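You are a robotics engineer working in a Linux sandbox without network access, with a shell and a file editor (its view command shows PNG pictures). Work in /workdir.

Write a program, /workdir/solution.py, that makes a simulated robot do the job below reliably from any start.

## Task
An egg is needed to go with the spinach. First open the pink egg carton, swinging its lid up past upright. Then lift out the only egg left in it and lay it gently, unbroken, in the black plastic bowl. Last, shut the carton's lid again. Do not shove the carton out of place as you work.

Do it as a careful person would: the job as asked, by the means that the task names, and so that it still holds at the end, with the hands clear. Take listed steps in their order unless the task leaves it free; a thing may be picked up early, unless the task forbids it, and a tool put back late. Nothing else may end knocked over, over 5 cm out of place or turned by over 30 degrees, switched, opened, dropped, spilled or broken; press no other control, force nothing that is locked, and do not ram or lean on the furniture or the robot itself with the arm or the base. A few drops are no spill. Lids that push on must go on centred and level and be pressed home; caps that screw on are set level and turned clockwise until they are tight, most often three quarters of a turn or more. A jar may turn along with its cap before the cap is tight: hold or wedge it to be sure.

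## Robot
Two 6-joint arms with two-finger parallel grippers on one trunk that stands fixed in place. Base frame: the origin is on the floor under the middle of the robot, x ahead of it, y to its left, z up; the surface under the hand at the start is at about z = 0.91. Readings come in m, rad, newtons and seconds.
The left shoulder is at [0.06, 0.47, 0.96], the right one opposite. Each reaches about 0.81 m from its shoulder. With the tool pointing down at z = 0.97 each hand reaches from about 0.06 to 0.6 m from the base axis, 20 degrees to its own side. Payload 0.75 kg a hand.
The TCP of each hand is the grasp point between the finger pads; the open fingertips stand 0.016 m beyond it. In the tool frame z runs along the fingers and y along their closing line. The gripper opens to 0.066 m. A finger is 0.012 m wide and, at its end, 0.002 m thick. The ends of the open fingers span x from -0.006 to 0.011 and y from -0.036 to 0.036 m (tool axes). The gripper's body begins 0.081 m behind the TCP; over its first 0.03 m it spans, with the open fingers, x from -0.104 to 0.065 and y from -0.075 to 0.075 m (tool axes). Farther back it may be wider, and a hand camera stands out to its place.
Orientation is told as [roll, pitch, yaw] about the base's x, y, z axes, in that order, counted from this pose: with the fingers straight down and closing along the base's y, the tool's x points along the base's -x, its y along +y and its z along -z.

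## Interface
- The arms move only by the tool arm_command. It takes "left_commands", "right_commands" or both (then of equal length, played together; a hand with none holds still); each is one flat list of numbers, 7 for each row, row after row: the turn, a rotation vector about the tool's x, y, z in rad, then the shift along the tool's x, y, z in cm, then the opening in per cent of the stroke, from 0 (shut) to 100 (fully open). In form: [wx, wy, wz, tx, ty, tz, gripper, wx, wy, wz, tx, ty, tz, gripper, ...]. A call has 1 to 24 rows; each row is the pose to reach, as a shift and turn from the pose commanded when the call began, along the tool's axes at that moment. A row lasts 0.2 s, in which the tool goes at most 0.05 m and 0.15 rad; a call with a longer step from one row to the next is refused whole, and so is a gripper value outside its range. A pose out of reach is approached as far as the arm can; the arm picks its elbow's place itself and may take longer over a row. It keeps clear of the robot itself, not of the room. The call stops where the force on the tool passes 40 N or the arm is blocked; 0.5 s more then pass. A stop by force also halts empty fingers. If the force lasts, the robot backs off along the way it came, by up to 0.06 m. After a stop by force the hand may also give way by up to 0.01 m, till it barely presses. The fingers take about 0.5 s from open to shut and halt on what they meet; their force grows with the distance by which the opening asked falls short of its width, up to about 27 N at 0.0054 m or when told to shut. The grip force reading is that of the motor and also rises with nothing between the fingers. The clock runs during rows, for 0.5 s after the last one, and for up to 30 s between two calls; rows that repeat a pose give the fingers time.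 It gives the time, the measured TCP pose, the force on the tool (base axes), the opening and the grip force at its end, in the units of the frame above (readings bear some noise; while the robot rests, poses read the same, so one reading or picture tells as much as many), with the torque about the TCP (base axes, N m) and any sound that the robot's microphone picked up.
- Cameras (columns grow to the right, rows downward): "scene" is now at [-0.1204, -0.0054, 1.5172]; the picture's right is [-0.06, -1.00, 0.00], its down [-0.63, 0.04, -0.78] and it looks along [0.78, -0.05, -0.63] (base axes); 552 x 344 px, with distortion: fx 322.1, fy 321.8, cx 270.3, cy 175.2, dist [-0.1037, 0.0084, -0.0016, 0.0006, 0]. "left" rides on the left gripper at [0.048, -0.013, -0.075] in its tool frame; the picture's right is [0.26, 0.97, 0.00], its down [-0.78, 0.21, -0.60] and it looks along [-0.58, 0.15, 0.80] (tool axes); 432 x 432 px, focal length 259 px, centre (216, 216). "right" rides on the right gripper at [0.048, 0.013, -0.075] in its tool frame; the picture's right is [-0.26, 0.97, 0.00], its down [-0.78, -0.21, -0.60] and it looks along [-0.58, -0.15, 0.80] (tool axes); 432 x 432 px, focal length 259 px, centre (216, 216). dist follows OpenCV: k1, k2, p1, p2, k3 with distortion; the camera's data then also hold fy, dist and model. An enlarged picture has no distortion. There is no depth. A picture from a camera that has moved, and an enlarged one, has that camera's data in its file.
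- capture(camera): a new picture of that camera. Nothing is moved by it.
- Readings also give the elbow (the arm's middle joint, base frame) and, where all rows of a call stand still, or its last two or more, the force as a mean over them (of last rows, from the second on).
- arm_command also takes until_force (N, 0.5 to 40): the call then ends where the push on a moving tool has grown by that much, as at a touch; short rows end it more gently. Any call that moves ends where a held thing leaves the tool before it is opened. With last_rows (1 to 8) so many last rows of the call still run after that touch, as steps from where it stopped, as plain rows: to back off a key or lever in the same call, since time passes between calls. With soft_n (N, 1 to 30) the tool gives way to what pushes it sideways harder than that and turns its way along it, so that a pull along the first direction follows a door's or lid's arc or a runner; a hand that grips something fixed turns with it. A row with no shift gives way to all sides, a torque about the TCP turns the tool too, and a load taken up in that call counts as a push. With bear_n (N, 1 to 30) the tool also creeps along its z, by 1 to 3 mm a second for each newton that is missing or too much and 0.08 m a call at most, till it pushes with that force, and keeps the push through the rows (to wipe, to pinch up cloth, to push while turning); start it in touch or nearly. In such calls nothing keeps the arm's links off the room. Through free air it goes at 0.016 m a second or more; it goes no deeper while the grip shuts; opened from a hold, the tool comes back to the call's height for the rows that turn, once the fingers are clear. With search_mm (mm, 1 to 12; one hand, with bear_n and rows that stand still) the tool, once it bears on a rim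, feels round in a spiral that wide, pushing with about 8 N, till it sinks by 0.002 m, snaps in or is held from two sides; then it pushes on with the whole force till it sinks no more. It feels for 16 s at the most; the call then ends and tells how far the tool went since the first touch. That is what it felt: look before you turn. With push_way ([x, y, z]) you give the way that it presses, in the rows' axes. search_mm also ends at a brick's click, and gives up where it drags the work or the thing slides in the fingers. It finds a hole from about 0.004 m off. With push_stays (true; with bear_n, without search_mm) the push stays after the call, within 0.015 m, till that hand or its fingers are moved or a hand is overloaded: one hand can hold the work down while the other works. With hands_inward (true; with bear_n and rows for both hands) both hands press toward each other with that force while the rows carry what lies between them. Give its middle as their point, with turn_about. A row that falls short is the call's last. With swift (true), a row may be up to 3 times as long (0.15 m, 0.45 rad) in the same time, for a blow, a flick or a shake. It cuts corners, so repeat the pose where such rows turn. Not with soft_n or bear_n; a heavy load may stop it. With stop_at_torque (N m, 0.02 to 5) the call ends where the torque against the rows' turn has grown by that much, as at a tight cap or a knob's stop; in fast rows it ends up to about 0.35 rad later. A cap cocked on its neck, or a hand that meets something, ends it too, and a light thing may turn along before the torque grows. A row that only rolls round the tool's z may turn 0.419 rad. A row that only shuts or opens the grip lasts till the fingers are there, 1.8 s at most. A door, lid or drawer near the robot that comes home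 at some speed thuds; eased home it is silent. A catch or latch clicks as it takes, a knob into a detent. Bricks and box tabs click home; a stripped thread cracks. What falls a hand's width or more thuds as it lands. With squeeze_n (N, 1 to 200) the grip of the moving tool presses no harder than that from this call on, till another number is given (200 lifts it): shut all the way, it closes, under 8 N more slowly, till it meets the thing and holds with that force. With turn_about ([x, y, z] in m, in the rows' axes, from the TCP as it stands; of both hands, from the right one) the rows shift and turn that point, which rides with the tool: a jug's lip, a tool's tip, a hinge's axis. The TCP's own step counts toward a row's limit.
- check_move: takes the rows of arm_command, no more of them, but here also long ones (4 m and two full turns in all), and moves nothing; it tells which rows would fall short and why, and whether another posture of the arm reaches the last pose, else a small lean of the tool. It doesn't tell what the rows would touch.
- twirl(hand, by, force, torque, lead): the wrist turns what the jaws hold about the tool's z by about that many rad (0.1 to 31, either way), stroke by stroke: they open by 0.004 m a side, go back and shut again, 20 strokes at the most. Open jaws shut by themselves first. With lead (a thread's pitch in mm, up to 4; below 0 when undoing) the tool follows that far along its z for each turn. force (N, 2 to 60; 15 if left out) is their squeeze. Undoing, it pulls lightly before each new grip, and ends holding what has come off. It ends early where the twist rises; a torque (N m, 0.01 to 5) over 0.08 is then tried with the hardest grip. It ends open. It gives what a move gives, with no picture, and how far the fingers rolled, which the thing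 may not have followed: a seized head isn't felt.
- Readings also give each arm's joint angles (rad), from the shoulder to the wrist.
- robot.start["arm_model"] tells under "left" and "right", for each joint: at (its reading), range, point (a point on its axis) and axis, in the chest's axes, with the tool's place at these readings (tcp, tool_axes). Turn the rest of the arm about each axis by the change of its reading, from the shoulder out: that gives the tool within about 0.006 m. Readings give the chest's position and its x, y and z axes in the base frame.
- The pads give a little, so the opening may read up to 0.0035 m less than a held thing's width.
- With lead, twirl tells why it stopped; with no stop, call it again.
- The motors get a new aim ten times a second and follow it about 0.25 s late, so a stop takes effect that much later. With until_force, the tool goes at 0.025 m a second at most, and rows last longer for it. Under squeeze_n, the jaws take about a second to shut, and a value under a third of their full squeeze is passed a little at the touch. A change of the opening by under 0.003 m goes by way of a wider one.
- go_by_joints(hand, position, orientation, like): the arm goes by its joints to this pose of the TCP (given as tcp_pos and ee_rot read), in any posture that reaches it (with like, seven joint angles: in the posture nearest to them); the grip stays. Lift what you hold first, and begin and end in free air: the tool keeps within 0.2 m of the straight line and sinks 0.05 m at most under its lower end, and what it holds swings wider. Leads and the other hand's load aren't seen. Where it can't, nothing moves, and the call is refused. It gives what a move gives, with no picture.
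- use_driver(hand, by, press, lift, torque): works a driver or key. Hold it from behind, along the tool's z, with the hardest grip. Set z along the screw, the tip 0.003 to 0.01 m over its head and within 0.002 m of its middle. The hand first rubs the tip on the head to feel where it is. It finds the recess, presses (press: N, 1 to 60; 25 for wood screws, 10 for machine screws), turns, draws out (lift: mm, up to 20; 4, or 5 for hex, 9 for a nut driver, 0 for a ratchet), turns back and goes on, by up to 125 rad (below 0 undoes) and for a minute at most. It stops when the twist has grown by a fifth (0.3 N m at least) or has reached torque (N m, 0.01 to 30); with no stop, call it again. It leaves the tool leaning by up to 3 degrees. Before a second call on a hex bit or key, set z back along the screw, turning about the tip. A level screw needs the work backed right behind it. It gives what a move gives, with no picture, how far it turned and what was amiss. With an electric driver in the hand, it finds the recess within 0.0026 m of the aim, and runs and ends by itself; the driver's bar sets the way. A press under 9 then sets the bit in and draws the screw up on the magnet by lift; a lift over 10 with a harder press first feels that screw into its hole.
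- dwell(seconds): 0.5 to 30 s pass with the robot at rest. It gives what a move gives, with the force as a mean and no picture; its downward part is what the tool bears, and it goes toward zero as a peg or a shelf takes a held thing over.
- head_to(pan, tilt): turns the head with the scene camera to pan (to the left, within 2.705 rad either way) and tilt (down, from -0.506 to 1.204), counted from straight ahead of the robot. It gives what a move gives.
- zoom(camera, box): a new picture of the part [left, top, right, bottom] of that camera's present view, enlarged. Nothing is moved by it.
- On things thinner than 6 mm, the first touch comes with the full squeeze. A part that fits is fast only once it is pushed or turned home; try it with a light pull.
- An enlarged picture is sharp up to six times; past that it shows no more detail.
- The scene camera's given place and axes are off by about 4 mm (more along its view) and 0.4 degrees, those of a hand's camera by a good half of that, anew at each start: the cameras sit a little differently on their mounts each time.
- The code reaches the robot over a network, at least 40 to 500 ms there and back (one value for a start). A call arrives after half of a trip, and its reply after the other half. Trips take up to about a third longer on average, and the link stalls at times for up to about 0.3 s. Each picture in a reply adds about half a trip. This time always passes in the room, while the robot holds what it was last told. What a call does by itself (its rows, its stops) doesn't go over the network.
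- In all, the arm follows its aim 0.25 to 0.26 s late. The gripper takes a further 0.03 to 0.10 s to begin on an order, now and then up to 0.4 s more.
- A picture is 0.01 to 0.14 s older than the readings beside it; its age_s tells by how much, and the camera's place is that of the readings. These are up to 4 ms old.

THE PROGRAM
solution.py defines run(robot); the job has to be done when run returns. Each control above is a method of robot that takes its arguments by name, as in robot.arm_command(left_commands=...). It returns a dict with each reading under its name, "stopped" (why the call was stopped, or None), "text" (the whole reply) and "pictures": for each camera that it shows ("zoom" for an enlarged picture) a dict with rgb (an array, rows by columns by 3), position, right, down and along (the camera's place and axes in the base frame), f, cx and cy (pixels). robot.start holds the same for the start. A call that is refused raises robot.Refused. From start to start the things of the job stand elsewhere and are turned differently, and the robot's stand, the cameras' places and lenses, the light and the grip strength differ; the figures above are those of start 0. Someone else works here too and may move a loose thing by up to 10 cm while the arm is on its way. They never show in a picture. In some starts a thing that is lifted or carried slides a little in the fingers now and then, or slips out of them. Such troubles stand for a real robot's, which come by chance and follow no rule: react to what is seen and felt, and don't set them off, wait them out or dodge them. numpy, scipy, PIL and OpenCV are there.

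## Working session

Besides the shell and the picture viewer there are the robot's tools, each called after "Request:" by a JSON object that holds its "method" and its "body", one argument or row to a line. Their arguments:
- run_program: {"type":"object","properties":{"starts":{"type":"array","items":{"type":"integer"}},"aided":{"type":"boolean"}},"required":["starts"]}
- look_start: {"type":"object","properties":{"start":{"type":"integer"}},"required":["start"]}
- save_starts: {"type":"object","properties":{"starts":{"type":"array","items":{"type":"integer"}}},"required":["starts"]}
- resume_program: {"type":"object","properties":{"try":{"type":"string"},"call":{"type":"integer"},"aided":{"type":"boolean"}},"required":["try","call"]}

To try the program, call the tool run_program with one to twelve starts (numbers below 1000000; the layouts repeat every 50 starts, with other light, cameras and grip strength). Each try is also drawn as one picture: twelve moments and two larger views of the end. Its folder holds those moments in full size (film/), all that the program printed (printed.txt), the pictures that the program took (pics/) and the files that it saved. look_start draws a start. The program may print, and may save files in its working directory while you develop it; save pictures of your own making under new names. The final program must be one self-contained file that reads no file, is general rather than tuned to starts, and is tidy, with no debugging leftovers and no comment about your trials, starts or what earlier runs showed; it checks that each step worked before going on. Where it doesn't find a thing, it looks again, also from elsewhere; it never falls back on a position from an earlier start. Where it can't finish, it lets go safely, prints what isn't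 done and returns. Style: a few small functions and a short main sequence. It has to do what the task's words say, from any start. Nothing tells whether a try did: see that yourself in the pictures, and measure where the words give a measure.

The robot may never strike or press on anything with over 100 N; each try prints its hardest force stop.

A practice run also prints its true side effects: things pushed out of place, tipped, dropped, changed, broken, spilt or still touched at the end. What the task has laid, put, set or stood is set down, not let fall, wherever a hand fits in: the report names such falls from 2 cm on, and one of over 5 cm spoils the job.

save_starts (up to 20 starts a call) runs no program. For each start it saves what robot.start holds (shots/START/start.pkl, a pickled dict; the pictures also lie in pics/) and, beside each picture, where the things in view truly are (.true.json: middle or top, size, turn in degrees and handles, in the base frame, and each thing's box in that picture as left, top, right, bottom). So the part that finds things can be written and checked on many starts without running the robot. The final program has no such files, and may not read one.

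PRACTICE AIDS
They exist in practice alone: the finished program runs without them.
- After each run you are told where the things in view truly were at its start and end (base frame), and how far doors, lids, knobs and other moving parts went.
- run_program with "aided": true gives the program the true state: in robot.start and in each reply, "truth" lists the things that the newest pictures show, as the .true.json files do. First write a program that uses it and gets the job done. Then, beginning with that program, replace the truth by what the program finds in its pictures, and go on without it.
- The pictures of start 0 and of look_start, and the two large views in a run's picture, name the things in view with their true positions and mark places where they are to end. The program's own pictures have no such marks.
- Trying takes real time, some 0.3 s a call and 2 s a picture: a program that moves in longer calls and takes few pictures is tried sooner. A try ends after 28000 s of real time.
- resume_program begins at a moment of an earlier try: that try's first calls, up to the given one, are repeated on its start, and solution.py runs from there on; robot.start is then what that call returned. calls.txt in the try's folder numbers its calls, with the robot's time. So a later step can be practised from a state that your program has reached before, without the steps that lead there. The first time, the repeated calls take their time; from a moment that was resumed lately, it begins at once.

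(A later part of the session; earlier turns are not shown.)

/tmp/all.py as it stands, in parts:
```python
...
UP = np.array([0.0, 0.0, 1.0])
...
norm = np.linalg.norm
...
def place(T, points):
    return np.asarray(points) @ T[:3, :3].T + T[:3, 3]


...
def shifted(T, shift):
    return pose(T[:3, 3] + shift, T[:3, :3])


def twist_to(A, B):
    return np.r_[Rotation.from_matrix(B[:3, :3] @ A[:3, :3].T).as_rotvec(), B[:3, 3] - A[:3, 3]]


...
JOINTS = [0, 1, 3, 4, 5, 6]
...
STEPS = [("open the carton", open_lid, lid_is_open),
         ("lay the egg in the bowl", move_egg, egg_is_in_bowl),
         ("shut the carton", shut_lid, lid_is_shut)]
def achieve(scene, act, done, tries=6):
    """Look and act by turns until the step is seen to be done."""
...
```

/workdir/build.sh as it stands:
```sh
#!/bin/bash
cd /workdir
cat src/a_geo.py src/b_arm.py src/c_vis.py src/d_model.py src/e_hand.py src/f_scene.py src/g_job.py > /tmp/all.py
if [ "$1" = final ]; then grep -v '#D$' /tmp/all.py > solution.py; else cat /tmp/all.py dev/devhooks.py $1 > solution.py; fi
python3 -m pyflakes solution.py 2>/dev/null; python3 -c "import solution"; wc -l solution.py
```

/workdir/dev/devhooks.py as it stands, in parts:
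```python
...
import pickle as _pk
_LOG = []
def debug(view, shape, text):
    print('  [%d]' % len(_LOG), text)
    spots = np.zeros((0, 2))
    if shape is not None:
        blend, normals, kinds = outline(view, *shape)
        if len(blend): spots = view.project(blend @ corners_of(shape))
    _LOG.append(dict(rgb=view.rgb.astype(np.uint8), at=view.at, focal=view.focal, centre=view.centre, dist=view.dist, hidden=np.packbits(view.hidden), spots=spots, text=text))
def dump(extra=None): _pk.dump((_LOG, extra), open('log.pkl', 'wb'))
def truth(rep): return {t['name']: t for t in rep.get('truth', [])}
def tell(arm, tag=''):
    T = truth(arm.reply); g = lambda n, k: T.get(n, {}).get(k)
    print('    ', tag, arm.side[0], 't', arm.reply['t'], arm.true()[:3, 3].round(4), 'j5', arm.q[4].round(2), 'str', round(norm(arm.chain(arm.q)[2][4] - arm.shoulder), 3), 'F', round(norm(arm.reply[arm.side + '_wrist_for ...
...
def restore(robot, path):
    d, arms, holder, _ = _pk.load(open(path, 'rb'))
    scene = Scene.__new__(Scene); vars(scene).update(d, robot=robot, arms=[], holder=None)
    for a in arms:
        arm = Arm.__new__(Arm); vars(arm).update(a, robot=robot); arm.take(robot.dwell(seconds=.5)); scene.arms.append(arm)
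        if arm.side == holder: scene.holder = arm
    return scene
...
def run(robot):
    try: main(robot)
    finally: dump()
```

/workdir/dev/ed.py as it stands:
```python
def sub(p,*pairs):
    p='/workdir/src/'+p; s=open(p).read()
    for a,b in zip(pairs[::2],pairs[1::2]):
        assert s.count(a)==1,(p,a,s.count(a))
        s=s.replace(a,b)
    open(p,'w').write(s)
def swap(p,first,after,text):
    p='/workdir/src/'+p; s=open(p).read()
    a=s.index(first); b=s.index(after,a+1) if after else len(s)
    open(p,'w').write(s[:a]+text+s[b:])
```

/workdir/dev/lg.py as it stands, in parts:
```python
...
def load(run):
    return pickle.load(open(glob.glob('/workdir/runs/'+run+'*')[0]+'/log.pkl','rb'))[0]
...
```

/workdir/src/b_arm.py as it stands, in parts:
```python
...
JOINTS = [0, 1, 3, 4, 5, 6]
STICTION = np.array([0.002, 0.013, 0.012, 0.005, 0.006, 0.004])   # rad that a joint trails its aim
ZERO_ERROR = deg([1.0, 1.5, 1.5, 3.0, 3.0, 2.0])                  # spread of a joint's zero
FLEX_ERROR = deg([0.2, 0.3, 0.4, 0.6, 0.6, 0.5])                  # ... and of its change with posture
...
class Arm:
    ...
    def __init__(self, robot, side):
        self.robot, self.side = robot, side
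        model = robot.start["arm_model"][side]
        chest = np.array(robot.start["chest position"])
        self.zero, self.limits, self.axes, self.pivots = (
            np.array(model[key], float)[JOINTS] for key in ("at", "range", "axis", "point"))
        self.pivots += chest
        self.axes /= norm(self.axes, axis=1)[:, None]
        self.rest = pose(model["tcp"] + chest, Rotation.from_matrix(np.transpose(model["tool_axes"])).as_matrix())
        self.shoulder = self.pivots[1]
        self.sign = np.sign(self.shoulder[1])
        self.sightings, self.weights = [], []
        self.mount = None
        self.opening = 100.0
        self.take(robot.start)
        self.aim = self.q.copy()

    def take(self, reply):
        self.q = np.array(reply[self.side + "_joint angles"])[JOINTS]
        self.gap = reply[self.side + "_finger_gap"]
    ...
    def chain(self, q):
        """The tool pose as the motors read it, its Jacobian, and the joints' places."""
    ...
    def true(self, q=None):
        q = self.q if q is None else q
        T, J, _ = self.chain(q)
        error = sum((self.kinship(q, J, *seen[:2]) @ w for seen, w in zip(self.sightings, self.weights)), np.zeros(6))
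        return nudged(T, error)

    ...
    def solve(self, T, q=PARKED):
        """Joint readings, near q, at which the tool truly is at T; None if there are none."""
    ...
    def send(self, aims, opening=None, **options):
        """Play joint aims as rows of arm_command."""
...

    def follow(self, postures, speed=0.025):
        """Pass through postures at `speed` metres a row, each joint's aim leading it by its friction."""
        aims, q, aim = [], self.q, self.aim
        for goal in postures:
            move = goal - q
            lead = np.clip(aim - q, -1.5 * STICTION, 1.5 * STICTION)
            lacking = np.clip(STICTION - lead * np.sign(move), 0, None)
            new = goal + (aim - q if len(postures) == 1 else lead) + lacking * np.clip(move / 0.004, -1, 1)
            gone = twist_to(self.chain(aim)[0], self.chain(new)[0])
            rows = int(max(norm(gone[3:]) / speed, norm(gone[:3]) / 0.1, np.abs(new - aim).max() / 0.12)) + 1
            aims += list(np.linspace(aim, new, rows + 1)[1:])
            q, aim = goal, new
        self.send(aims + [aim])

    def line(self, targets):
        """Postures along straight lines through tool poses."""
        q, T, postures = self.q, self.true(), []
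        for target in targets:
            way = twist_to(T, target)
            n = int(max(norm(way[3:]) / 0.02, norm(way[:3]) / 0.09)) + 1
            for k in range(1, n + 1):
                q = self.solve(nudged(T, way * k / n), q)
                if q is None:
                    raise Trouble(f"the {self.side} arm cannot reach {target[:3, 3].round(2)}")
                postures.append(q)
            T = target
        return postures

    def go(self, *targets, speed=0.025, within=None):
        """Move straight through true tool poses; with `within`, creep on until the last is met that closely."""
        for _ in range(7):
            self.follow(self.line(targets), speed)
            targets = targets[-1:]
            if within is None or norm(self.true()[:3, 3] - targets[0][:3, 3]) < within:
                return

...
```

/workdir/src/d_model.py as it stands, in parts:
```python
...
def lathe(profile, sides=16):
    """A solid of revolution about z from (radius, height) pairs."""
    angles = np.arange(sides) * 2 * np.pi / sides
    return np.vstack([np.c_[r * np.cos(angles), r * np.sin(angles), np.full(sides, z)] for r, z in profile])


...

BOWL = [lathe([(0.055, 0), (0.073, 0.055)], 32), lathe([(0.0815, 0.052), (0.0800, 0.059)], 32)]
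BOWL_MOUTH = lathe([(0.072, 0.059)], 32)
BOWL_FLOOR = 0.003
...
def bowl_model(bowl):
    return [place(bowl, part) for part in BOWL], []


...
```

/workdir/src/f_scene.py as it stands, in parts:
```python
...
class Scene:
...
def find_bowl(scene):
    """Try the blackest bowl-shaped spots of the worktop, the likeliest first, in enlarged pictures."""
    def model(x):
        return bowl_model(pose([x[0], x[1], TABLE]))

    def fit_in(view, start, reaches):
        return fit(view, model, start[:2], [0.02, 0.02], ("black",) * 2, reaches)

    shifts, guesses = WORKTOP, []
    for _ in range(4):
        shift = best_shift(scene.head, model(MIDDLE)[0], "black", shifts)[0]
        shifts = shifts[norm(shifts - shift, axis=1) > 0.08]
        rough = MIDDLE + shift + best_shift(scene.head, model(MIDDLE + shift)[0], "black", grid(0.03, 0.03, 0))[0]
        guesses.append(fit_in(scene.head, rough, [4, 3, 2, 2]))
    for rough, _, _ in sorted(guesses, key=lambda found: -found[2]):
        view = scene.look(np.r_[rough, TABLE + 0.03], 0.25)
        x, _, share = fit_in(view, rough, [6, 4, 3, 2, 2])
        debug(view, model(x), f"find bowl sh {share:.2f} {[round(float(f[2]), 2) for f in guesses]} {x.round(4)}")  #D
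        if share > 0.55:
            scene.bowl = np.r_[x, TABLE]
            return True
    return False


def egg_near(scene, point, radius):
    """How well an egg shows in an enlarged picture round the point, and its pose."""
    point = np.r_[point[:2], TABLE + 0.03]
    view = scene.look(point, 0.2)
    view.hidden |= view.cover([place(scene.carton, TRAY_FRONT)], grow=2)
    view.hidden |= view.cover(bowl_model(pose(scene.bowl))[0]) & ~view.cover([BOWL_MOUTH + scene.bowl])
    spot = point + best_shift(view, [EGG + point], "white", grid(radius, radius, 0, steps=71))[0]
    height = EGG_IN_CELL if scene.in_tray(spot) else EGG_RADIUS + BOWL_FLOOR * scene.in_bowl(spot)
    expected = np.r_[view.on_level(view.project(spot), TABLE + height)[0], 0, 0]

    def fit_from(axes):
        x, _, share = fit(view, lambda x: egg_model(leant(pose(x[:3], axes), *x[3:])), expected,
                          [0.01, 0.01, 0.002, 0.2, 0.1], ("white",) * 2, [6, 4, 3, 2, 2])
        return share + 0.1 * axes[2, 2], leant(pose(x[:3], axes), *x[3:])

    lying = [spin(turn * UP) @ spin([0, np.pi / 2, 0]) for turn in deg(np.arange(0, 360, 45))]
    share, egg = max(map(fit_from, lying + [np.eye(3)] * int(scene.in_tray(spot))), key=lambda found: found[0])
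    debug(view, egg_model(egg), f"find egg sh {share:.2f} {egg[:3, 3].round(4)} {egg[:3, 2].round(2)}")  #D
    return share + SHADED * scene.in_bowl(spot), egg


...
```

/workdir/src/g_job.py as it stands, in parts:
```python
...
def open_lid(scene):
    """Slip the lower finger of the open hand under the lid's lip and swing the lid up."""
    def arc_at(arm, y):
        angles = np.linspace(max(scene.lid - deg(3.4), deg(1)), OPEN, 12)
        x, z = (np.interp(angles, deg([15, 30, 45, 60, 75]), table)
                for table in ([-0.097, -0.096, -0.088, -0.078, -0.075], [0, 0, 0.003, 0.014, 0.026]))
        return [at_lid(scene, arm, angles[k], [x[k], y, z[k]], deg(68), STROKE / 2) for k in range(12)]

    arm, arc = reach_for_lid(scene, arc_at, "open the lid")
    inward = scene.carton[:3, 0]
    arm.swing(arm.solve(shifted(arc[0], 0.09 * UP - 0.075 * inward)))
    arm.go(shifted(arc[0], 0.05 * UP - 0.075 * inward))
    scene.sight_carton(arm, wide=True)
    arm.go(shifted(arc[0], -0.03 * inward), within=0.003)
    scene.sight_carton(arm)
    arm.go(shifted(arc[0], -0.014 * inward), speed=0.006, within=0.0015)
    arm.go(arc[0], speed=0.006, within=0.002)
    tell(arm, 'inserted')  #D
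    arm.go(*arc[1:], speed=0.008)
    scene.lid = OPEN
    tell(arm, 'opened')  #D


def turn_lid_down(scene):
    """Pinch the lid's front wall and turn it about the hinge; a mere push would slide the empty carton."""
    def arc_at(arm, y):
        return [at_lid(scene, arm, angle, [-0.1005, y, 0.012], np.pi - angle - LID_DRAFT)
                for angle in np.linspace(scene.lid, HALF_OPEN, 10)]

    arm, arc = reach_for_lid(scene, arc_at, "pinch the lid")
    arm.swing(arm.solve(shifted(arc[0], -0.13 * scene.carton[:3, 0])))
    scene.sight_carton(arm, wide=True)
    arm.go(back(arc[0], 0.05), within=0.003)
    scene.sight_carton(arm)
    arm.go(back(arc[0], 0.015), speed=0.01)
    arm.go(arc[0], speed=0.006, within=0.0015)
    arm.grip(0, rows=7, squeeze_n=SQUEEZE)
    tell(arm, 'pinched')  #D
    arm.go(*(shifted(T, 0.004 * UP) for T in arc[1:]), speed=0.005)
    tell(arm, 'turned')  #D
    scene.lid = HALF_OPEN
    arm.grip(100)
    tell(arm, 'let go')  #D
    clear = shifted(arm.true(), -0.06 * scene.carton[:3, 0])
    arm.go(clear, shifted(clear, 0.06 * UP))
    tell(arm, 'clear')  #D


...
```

```bash
cd /workdir && python3 - <<'E'
import sys; sys.path.insert(0,'dev')
from ed import *
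sub('d_model.py','lathe([(0.0815, 0.052), (0.0800, 0.059)], 32)]','lathe([(0.0815, 0.052), (0.0815, 0.059)], 32)]',
'lathe([(0.072, 0.059)], 32)','lathe([(0.0763, 0.059)], 32)',
'return [place(bowl, part) for part in BOWL], []','return [place(bowl, part) for part in BOWL], [(place(bowl, BOWL_MOUTH), "light")]')
sub('f_scene.py','fit_in(view, rough, [6, 4, 3, 2, 2])','fit_in(view, rough, [10, 6, 4, 3, 2, 2])','if share > 0.55:','if share > 0.45:',
'[BOWL_MOUTH + scene.bowl]','[BOWL_MOUTH * [0.95, 0.95, 1] + scene.bowl]')
sub('b_arm.py','''            targets = targets[-1:]
''','''            targets = targets[-1:]
            moved(self, targets[0], within)  #D
''')
sub('../dev/devhooks.py','_LOG = []\n','''_LOG = []
import builtins as _b
_out = None
def print(*a, **k):
    global _out
    if _out is None: _out = open('log.txt', 'w', buffering=1)
    _b.print(*a, **k, file=_out)
    if str(a[0])[:4] in ('Trou', 'Done', 'Not '): _b.print(*(str(x)[:110] for x in a))
def moved(arm, T, within):
    e = twist_to(T, arm.true())
    print('        ~', arm.reply['t'], within, 'err', (e[3:] * 1000).round(1), 'rot', (e[:3] * 57.3).round(1), 'lead', ((arm.aim - arm.q) * 1000).round().astype(int), 'dq', ((arm.solve(T, arm.q) - arm.q) * 1000).round().astype(int) if arm.solve(T, arm.q) is not None else None)
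''')
E
./build.sh; grep -n ' s ' runs/015_start10/calls.txt | awk '$2>128 && $2<131'; grep -n ' s ' runs/015_start8/calls.txt | awk '$2>151 && $2<154'; cat dev/e9.py; sed -n '/shut_lid6/,/pinched/p' runs/015_start10/printed.txt | cut -c1-150; awk '$2>140 && $2<170' runs/015_start10/calls.txt | tr '\n' ';'
```

```text
1093 solution.py
69:69 129.9 s arm_command
70:70 130.2 s capture
71:71 130.7 s zoom
89:89 152.8 s arm_command
90:90 152.9 s capture
91:91 153.1 s zoom
92:92 153.9 s zoom
def main(robot):
    scene = restore(robot, '/workdir/runs/012_start1/shut.pkl')
    achieve(scene, shut_lid, lid_is_shut, 2)
saved shut_lid6 129.9
   plan pinch the lid right 0.62 [ 0.466 -0.104  1.041] [0.98 0.02 0.21]
  [18] carton right sh 0.95 r [0.1 0.3 0.3] t [ 0.3 -0.9 -2.8] ex [106.4] sd [0.7 0.5 1. ]
  [19] carton right sh 1.00 r [-0.1  0.8  0.2] t [1.6 3.7 0.1] ex [105.5] sd [7.6 3.6 3.9]
     pinched r t 168.5 [ 0.547  -0.1028  1.042 ] j5 0.9 str 0.514 F 11 gap 0.0012 9.7 | lid 107.7 ct [0.438, -0.019, 0.931] -91.0 egg [0.419, 0.363, 0
78 140.8 s arm_command;79 142.6 s arm_command;80 143.9 s dwell;81 144.2 s capture;82 147.0 s arm_command;83 148.2 s arm_command;84 149.6 s dwell;85 149.8 s capture;86 152.5 s arm_command;87 154.1 s arm_command;88 155.5 s arm_command;89 156.9 s arm_command;90 158.5 s arm_command;91 160.1 s arm_command;92 161.9 s arm_command;93 163.3 s arm_command;94 168.5 s arm_command;
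```

```bash
cd /workdir && cat > dev/res.py <<'E'
def main(robot):
    import glob, os
    for path in sorted(glob.glob('/workdir/runs/*/*_*[0-9].pkl'), reverse=True):
        d, arms, holder, t = _pk.load(open(path, 'rb'))
        if abs(t - robot.start['t']) < .25 and all(np.abs(a['q'] - np.array(robot.start[a['side'] + '_joint angles'])[JOINTS]).max() < .0025 for a in arms): break
    else: raise SystemExit('no state')
    scene = restore(robot, path); print('restored', path)
    names = [s[1].__name__ for s in STEPS]
    for _, act, done in STEPS[names.index(os.path.basename(path)[:-5]):][:NSTEPS]:
        if not achieve(scene, act, done, 3): return print('Not done', act.__name__)
    print('Done')
NSTEPS = 3
E
./build.sh dev/res.py
```

```text
1105 solution.py
```

Request:
{"method": "resume_program", "body": {
  "try": "015_start10",
  "call": 69,
  "aided": true
}}

```text
start 10: the program crashed; ended at 130 s after 0 calls; force stops 0; side effects: none; picture: runs/016_start10/film.png
truly, at the start (base frame, m): egg carton lid middle [0.453, -0.02, 0.979], turned to 6.8 degrees (shut 0.0, open 165.0); black plastic bowl middle [0.388, 0.377, 0.939], turned 62.0 degrees; spinach leaf middle [0.58, -0.412, 0.974], turned -140.0 degrees; spinach leaf middle [0.579, -0.38, 0.98], turned -169.0 degrees; spinach leaf middle [0.572, -0.367, 0.979], turned 10.0 degrees; egg carton middle [0.45, -0.02, 0.93], turned -90.0 degrees; spinach leaf middle [0.592, -0.424, 0.967], turned -154.0 degrees; spinach leaf middle [0.604, -0.44, 0.972], turned -126.0 degrees; spinach leaf middle [0.612, -0.436, 0.973], turned -133.0 degrees; spinach leaf middle [0.589, -0.34, 0.971], turned -47.0 degrees; spinach leaf middle [0.593, -0.329, 0.977], turned -42.0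 degrees; spinach leaf middle [0.635, -0.4, 0.987], turned 29.0 degrees; spinach leaf middle [0.636, -0.397, 0.982], turned 121.0 degrees; spinach leaf middle [0.636, -0.382, 0.98], turned -57.0 degrees; spinach leaf middle [0.644, -0.455, 0.967], turned 107.0 degrees; spinach leaf middle [0.635, -0.408, 0.96], turned 76.0 degrees
truly, at the end (base frame, m): egg carton lid middle [0.538, -0.019, 0.996], turned to 104.9 degrees (shut 0.0, open 165.0); egg middle [0.419, 0.363, 0.934], turned -135.0 degrees; black plastic bowl middle [0.392, 0.374, 0.939], turned 62.0 degrees; spinach leaf middle [0.58, -0.412, 0.974], turned -140.0 degrees; spinach leaf middle [0.579, -0.38, 0.98], turned -169.0 degrees; spinach leaf middle [0.572, -0.367, 0.979], turned 10.0 degrees; spinach leaf middle [0.604, -0.44, 0.972], turned -126.0 degrees; spinach leaf middle [0.612, -0.436, 0.973], turned -133.0 degrees; spinach leaf middle [0.589, -0.34, 0.971], turned -47.0 degrees; spinach leaf middle [0.593, -0.329, 0.977], turned -42.0 degrees; spinach leaf middle [0.596, 0.472, 0.918], turned -69.0 degrees; spinach leaf middle [0.635, -0.4, 0.987], turned 29.0 degrees; spinach leaf middle [0.636, -0.397, 0.982], turned 121.0 degrees; spinach leaf middle [0.636, -0.382, 0.98], turned -57.0 degrees; spinach leaf middle [0.644, -0.455, 0.967], turned 107.0 degrees; spinach leaf middle [0.629, -0.364, 0.971], turned -22.0 degrees
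truly, parts that move: egg carton lid turns from 0 (shut) to 165 (open) degrees: 6.8 at the start, 6.6 to 104.9 on the way, 104.9 at the end; seasoning jar flip lid turns from 0 (shut) to 150 (open) degrees: -0 at the start, -0 to -0 on the way, -0 at the end
no state
```

```bash
cd /workdir && cut -c1-190 runs/016*/log.txt
```

```text
cut: 'runs/016*/log.txt': No such file or directory
```

```bash
cd /workdir && ls runs/015_start10/ && sed -i "s/< .25 and/< 1.0 and/; s/< .0025 for/< .02 for/; s/raise SystemExit('no state')/raise SystemExit(f'no state {robot.start[\"t\"]} {len(glob.glob(\"\/workdir\/runs\/*\/*.pkl\"))}')/" dev/res.py && ./build.sh dev/res.py
```

```text
calls.txt
film
film.png
log.pkl
move_egg6.pkl
open_lid6.pkl
pics
printed.txt
shut_lid5.pkl
shut_lid6.pkl
solution.py
1105 solution.py
```

Request:
{"method": "resume_program", "body": {
  "try": "015_start10",
  "call": 69,
  "aided": true
}}

```text
start 10: the program ran to its end; ended at 227 s after 47 calls; force stops 0; side effects: none; picture: runs/017_start10/film.png
truly, at the start (base frame, m): egg carton lid middle [0.453, -0.02, 0.979], turned to 6.8 degrees (shut 0.0, open 165.0); black plastic bowl middle [0.388, 0.377, 0.939], turned 62.0 degrees; spinach leaf middle [0.58, -0.412, 0.974], turned -140.0 degrees; spinach leaf middle [0.579, -0.38, 0.98], turned -169.0 degrees; spinach leaf middle [0.572, -0.367, 0.979], turned 10.0 degrees; egg carton middle [0.45, -0.02, 0.93], turned -90.0 degrees; spinach leaf middle [0.592, -0.424, 0.967], turned -154.0 degrees; spinach leaf middle [0.604, -0.44, 0.972], turned -126.0 degrees; spinach leaf middle [0.612, -0.436, 0.973], turned -133.0 degrees; spinach leaf middle [0.589, -0.34, 0.971], turned -47.0 degrees; spinach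 leaf middle [0.593, -0.329, 0.977], turned -42.0 degrees; spinach leaf middle [0.635, -0.4, 0.987], turned 29.0 degrees; spinach leaf middle [0.636, -0.397, 0.982], turned 121.0 degrees; spinach leaf middle [0.636, -0.382, 0.98], turned -57.0 degrees; spinach leaf middle [0.644, -0.455, 0.967], turned 107.0 degrees; spinach leaf middle [0.635, -0.408, 0.96], turned 76.0 degrees
truly, at the end (base frame, m): egg carton lid middle [0.446, -0.019, 0.973], turned to -0.0 degrees (shut 0.0, open 165.0); egg middle [0.419, 0.363, 0.934], turned -135.0 degrees; black plastic bowl middle [0.392, 0.374, 0.939], turned 62.0 degrees; spinach leaf middle [0.58, -0.412, 0.974], turned -140.0 degrees; spinach leaf middle [0.579, -0.38, 0.98], turned -169.0 degrees; spinach leaf middle [0.572, -0.367, 0.979], turned 10.0 degrees; spinach leaf middle [0.592, -0.424, 0.967], turned -154.0 degrees; spinach leaf middle [0.604, -0.44, 0.972], turned -126.0 degrees; spinach leaf middle [0.612, -0.436, 0.973], turned -133.0 degrees; spinach leaf middle [0.589, -0.34, 0.971], turned -47.0 degrees; spinach leaf middle [0.593, -0.329, 0.977], turned -42.0 degrees; spinach leaf middle [0.635, -0.4, 0.987], turned 29.0 degrees; spinach leaf middle [0.636, -0.397, 0.982], turned 121.0 degrees; spinach leaf middle [0.596, 0.472, 0.918], turned -69.0 degrees; spinach leaf middle [0.636, -0.382, 0.98], turned -57.0 degrees; spinach leaf middle [0.644, -0.455, 0.967], turned 107.0 degrees
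truly, parts that move: egg carton lid turns from 0 (shut) to 165 (open) degrees: 6.8 at the start, -0 to 110 on the way, -0 at the end; seasoning jar flip lid turns from 0 (shut) to 150 (open) degrees: -0 at the start, -0 to -0 on the way, -0 at the end
Done
```

```bash
cd /workdir && cut -c1-190 runs/017*/log.txt
```

```text
restored /workdir/runs/015_start10/shut_lid6.pkl
  [0] find carton sh 0.98 [ 0.4648 -0.0167] [  0.9 106.9] -0.0006
saved shut_lid3 132.5
   plan pinch the lid right 0.62 [ 0.466 -0.104  1.041] [0.98 0.02 0.21]
  [1] carton right sh 0.97 r [0.1 0.3 0.2] t [ 0.9 -1.  -2.2] ex [106.3] sd [0.7 0.5 1. ]
        ~ 145.4 0.003 err [-0.5  2.9 -5.6] rot [-0.8 -0.   0.3] lead [ -8   1 -13  15  -9  -7] dq [ -6 -12  -1   9  -1  -3]
        ~ 146.6 0.003 err [ 1.   2.2 -5.8] rot [-0.3  0.6  0.3] lead [ -6 -25  -8   6  -5   1] dq [  1 -12   5  -9   4   8]
        ~ 148.0 0.003 err [ 1.2 -1.8 -6.9] rot [-0.9  0.3 -0.5] lead [ -3 -35   7   2   0  -2] dq [  1 -10  -6   7  -6  -6]
        ~ 149.2 0.003 err [ 0.4 -0.4 -0.6] rot [-0.4  0.   0. ] lead [ -1 -37 -11   5  -9   2] dq [ 0 -2  1  0 -3  6]
  [2] carton right sh 1.00 r [-0.1  0.7  0.3] t [1.3 4.3 0.4] ex [105.5] sd [7.6 3.5 3.9]
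        ~ 153.6 None err [-0.2  1.3 -7.1] rot [-0.7  0.1  0.3] lead [ -5   4 -20  11  -5  -5] dq [ -3 -10  -7   9   4  -5]
        ~ 155.2 0.0015 err [ 0.5  1.9 -5.2] rot [-0.6  0.2  0.1] lead [ -7   0 -15  12  -9  -3] dq [ -2 -13   5   1  -3   2]
        ~ 156.6 0.0015 err [  1.1  -0.9 -10.9] rot [-0.4  1.1 -0.1] lead [ -2 -26   6   2  -4   4] dq [  5 -13  -6 -10   4   2]
        ~ 158.4 0.0015 err [ 0.9  1.2 -3.9] rot [-0.7  0.1 -0.1] lead [  0 -38  -4   0  -2   6] dq [ -2 -13   8   4  -8   3]
        ~ 159.6 0.0015 err [-0.4 -0.2 -3.4] rot [-0.2  0.1 -0.4] lead [ -3 -44  11   9 -13  -2] dq [-2 -6 -1  4 -7 -8]
        ~ 160.8 0.0015 err [-1.3  0.5 -0.7] rot [-0.3  0.2  0.2] lead [ -5 -44   6   5 -16   4] dq [-2  0 -1 -3 -3  7]
        ~ 162.0 0.0015 err [0.2 0.5 1.2] rot [ 0.1 -0.3  0.2] lead [ -6 -39   1   1 -11   2] dq [ 0  1 -1  5  4 -2]
     pinched r t 167.2 [ 0.5474 -0.1019  1.0565] j5 0.9 str 0.515 F 14 gap 0.0017 9.4 | lid 110.0 ct [0.45, -0.021, 0.933] -89.0 egg [0.419, 0.363, 0.934] 84 
        ~ 172.8 None err [ 1.4  0.9 -6.8] rot [-1.   0.2  0.2] lead [ 5 -1 11  2  8  5] dq [  3 -14  -1   7   2   1]
     turned r t 172.8 [ 0.4678 -0.1026  1.0381] j5 1.35 str 0.414 F 7 gap 0.0017 9.6 | lid 61.9 ct [0.446, -0.018, 0.93] -88.0 egg [0.419, 0.363, 0.934] 84 
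     let go r t 175.5 [ 0.4678 -0.1028  1.0375] j5 1.35 str 0.414 F 2 gap 0.0663 0.0 | lid 61.8 ct [0.446, -0.019, 0.93] -88.0 egg [0.419, 0.363, 0.934] 84 
        ~ 178.1 None err [ 1.1  3.5 -9.6] rot [-1.6  0.4 -0.2] lead [  2 -37  -7   4  -8   7] dq [ -1 -24   5  -2  -2  11]
     clear r t 178.1 [ 0.4088 -0.1003  1.0879] j5 1.4 str 0.399 F 10 gap 0.0663 0.0 | lid 61.8 ct [0.446, -0.019, 0.93] -88.0 egg [0.419, 0.363, 0.934] 84 
        ~ 179.9 None err [ 0.3  0.2 -7.8] rot [-1.1  0.  -0.1] lead [  3 -36   5   8   1   2] dq [  1 -16  -7   3  -5  -4]
  [3] find carton sh 0.82 [ 0.4615 -0.0162] [ 2.8 62.2] -0.0003
saved shut_lid2 188.3
   plan press the lid right 0.63 [ 0.446 -0.104  1.014] [ 0.79  0.04 -0.62]
  [4] carton right sh 0.84 r [0.5 0.9 1. ] t [ 7.4 -2.2 -4.9] ex [61.8] sd [3.5 1.4 2.7]
        ~ 200.9 0.003 err [ 1.   2.2 -6.2] rot [-0.9  0.   0.6] lead [ -4   3 -17  11  -2   0] dq [ -1 -10  -5   6   7   6]
        ~ 202.1 0.003 err [ 0.2  1.8 -5.7] rot [-0.2  0.4 -0.1] lead [ -6 -23 -16  10   5   0] dq [ -1 -10   0  -2  -1  -4]
        ~ 203.3 0.003 err [ 1.2  0.3 -5.5] rot [-0.7  0.3 -0. ] lead [ -5 -33 -13   6   1  -1] dq [  1 -10   0   1  -3   3]
        ~ 204.5 0.003 err [ 0.7  0.4 -3.3] rot [-0.5  0.3  0. ] lead [ -4 -40  -9   4  -6   8] dq [ 1 -7  2 -2 -3  5]
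        ~ 205.7 0.003 err [ 0.8 -0.4  2.2] rot [ 0.3 -0.3 -0.3] lead [ -2 -39   7   4  -7   2] dq [ 1  0  4  4 -1 -6]
        ~ 215.1 None err [4.1 0.5 1.9] rot [-0.9 -1.5  0.4] lead [ 3  6 15 30 -6 -2] dq [ 1 -7  3 35  1 -6]
     pressed r t 215.1 [ 0.4497 -0.1033  1.0155] j5 0.92 str 0.453 F 18 gap 0.0638 0.1 | lid -0.0 ct [0.446, -0.019, 0.93] -88.0 egg [0.419, 0.363, 0.934] 84 
        ~ 216.7 None err [ -0.7   1.2 -10.2] rot [-1.3  0.5  0.2] lead [ -1 -30 -18  12   5  -4] dq [ -3 -17  -6   5  -1   0]
        ~ 218.5 None err [-0.1 -0.1 -9.4] rot [-1.2  0.6 -0.2] lead [  1 -35   7   7   2  -4] dq [ -1 -15  -5  -1  -4   0]
  [5] find carton sh 0.95 [ 0.4615 -0.0163] [ 2.6 -0.7] 0.0005
Done
```

```bash
cd /workdir && python3 - <<'E'
import sys; sys.path.insert(0,'dev')
from ed import *
sub('b_arm.py','''STICTION = np.array([0.002, 0.013, 0.012, 0.005, 0.006, 0.004])   # rad that a joint trails its aim
''','''STICTION = np.array([0.004, 0.013, 0.012, 0.007, 0.006, 0.004])   # rad that a joint trails its aim, at a guess
''','''        self.aim = self.q.copy()

    def take''','''        self.aim = self.q.copy()
        self.trail = np.array([-STICTION, STICTION])       # as learnt, turning either way

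    def take''')
swap('b_arm.py','    def follow(self','    def line(self','''    def steps(self, start, end, speed):
        gone = twist_to(self.chain(start)[0], self.chain(end)[0])
        rows = int(max(norm(gone[3:]) / speed, norm(gone[:3]) / 0.1, np.abs(end - start).max() / 0.12)) + 1
        return list(np.linspace(start, end, rows + 1)[1:])

    def follow(self, postures, speed=0.025):
        """Pass through postures at `speed` metres a row, each joint's aim leading it by as much as it trails."""
        aims, q, lead, ways = [self.aim], self.q, self.aim - self.q, np.zeros((2, 6))
        for goal in postures:
            push = np.clip(np.array([q - goal, goal - q]) / 0.003, 0, 1)
            lead = lead + np.sum(push * (self.trail - lead), 0)
            ways = push + ways * (1 - push.sum(0))
            if np.abs(q + lead - aims[-1]).max() > 0.006:
                aims += self.steps(aims[-1], q + lead, 0.04)
            aims += self.steps(aims[-1], goal + lead, speed)
            q = goal
        self.send(aims[1:] + aims[-1:])
        trails(self, ways)  #D
        self.trail = np.clip(self.trail + 0.8 * ways * (self.aim - self.q - self.trail), -4 * STICTION, 4 * STICTION)

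''')
sub('g_job.py','[-0.1005, y, 0.012]','[-0.0985, y, 0.012]','shifted(T, 0.004 * UP) for T in arc[1:]','shifted(T, 0.002 * UP) for T in arc[1:]',
'arm.go(*arc[1:], speed=0.008)','arm.go(*arc[1:], speed=0.008, within=0.003)')
sub('../dev/devhooks.py','def moved(','''_TR = []
def trails(arm, ways): _TR.append((arm.side, arm.reply['t'], arm.q.copy(), arm.aim - arm.q, ways, arm.trail.copy()))
def moved(''','finally: dump()','finally: dump(_TR)',
"arm.take(robot.dwell(seconds=.5));","arm.take(robot.dwell(seconds=.5)); vars(arm).setdefault('trail', np.array([-STICTION, STICTION]));")
E
./build.sh
```

```text
1102 solution.py
```

Request:
{"method": "run_program", "body": {
  "starts": [8,13,4],
  "aided": true
}}

```text
start 8: the program ran to its end; ended at 238 s after 133 calls; force stops 0; side effects: none; picture: runs/018_start8/film.png
truly, at the start (base frame, m): egg carton lid middle [0.653, -0.22, 0.979], turned to 6.8 degrees (shut 0.0, open 165.0); black plastic bowl middle [0.5, 0.108, 0.939], turned -2.0 degrees; egg carton middle [0.65, -0.22, 0.93], turned -90.0 degrees
truly, at the end (base frame, m): egg carton lid middle [0.649, -0.217, 0.973], turned to -0.0 degrees (shut 0.0, open 165.0); egg middle [0.501, 0.112, 0.934], turned -115.0 degrees; black plastic bowl middle [0.5, 0.108, 0.939], turned -2.0 degrees
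truly, parts that move: egg carton lid turns from 0 (shut) to 165 (open) degrees: 6.8 at the start, -0 to 106.1 on the way, -0 at the end; seasoning jar flip lid turns from 0 (shut) to 150 (open) degrees: -0 at the start, -0 to -0 on the way, -0 at the end
Done: the egg lies in the bowl and the carton is shut.

start 13: the program ran to its end; ended at 231 s after 123 calls; force stops 0; side effects: none; picture: runs/018_start13/film.png
truly, at the start (base frame, m): egg carton lid middle [0.603, -0.17, 0.979], turned to 6.8 degrees (shut 0.0, open 165.0); black plastic bowl middle [0.539, 0.202, 0.939], turned 101.0 degrees
truly, at the end (base frame, m): egg carton lid middle [0.6, -0.175, 0.973], turned to -0.0 degrees (shut 0.0, open 165.0); egg middle [0.536, 0.188, 0.933], turned -95.0 degrees; black plastic bowl middle [0.539, 0.202, 0.939], turned 101.0 degrees
truly, parts that move: egg carton lid turns from 0 (shut) to 165 (open) degrees: 6.8 at the start, -0 to 106.1 on the way, -0 at the end; seasoning jar flip lid turns from 0 (shut) to 150 (open) degrees: -0 at the start, -0 to -0 on the way, -0 at the end
Done: the egg lies in the bowl and the carton is shut.

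start 4: the program ran to its end; ended at 275 s after 123 calls; force stops 0; side effects: none; picture: runs/018_start4/film.png
truly, at the start (base frame, m): egg carton lid middle [0.503, -0.12, 0.979], turned to 6.8 degrees (shut 0.0, open 165.0); black plastic bowl middle [0.463, 0.244, 0.939], turned 88.0 degrees; egg carton middle [0.5, -0.12, 0.93], turned -90.0 degrees
truly, at the end (base frame, m): egg carton lid middle [0.497, -0.118, 0.973], turned to -0.0 degrees (shut 0.0, open 165.0); egg middle [0.471, 0.261, 0.934], turned -105.0 degrees; black plastic bowl middle [0.464, 0.244, 0.939], turned 88.0 degrees; spinach leaf middle [0.622, -0.467, 0.979], turned 10.0 degrees; spinach leaf middle [0.629, -0.48, 0.98], turned -169.0 degrees; spinach leaf middle [0.63, -0.512, 0.974], turned -140.0 degrees; spinach leaf middle [0.639, -0.44, 0.971], turned -47.0 degrees; spinach leaf middle [0.643, -0.429, 0.977], turned -42.0 degrees; spinach leaf middle [0.654, -0.54, 0.972], turned -126.0 degrees; spinach leaf middle [0.662, -0.536, 0.973], turned -133.0 degrees; spinach leaf middle [0.668, -0.415, 0.975], turned 104.0 degrees; spinach leaf middle [0.667, -0.408, 0.973], turned 107.0 degrees; spinach leaf middle [0.686, -0.497, 0.982], turned 121.0 degrees; spinach leaf middle [0.685, -0.5, 0.987], turned 29.0 degrees; spinach leaf middle [0.679, -0.464, 0.971], turned -22.0 degrees; spinach leaf middle [0.686, -0.482, 0.98], turned -57.0 degrees
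truly, parts that move: egg carton lid turns from 0 (shut) to 165 (open) degrees: 6.8 at the start, -0 to 105.8 on the way, -0 at the end; seasoning jar flip lid turns from 0 (shut) to 150 (open) degrees: -0 at the start, -0 to -0 on the way, -0 at the end
Trouble: the left hand does not see the bowl where it was
Done: the egg lies in the bowl and the carton is shut.
```

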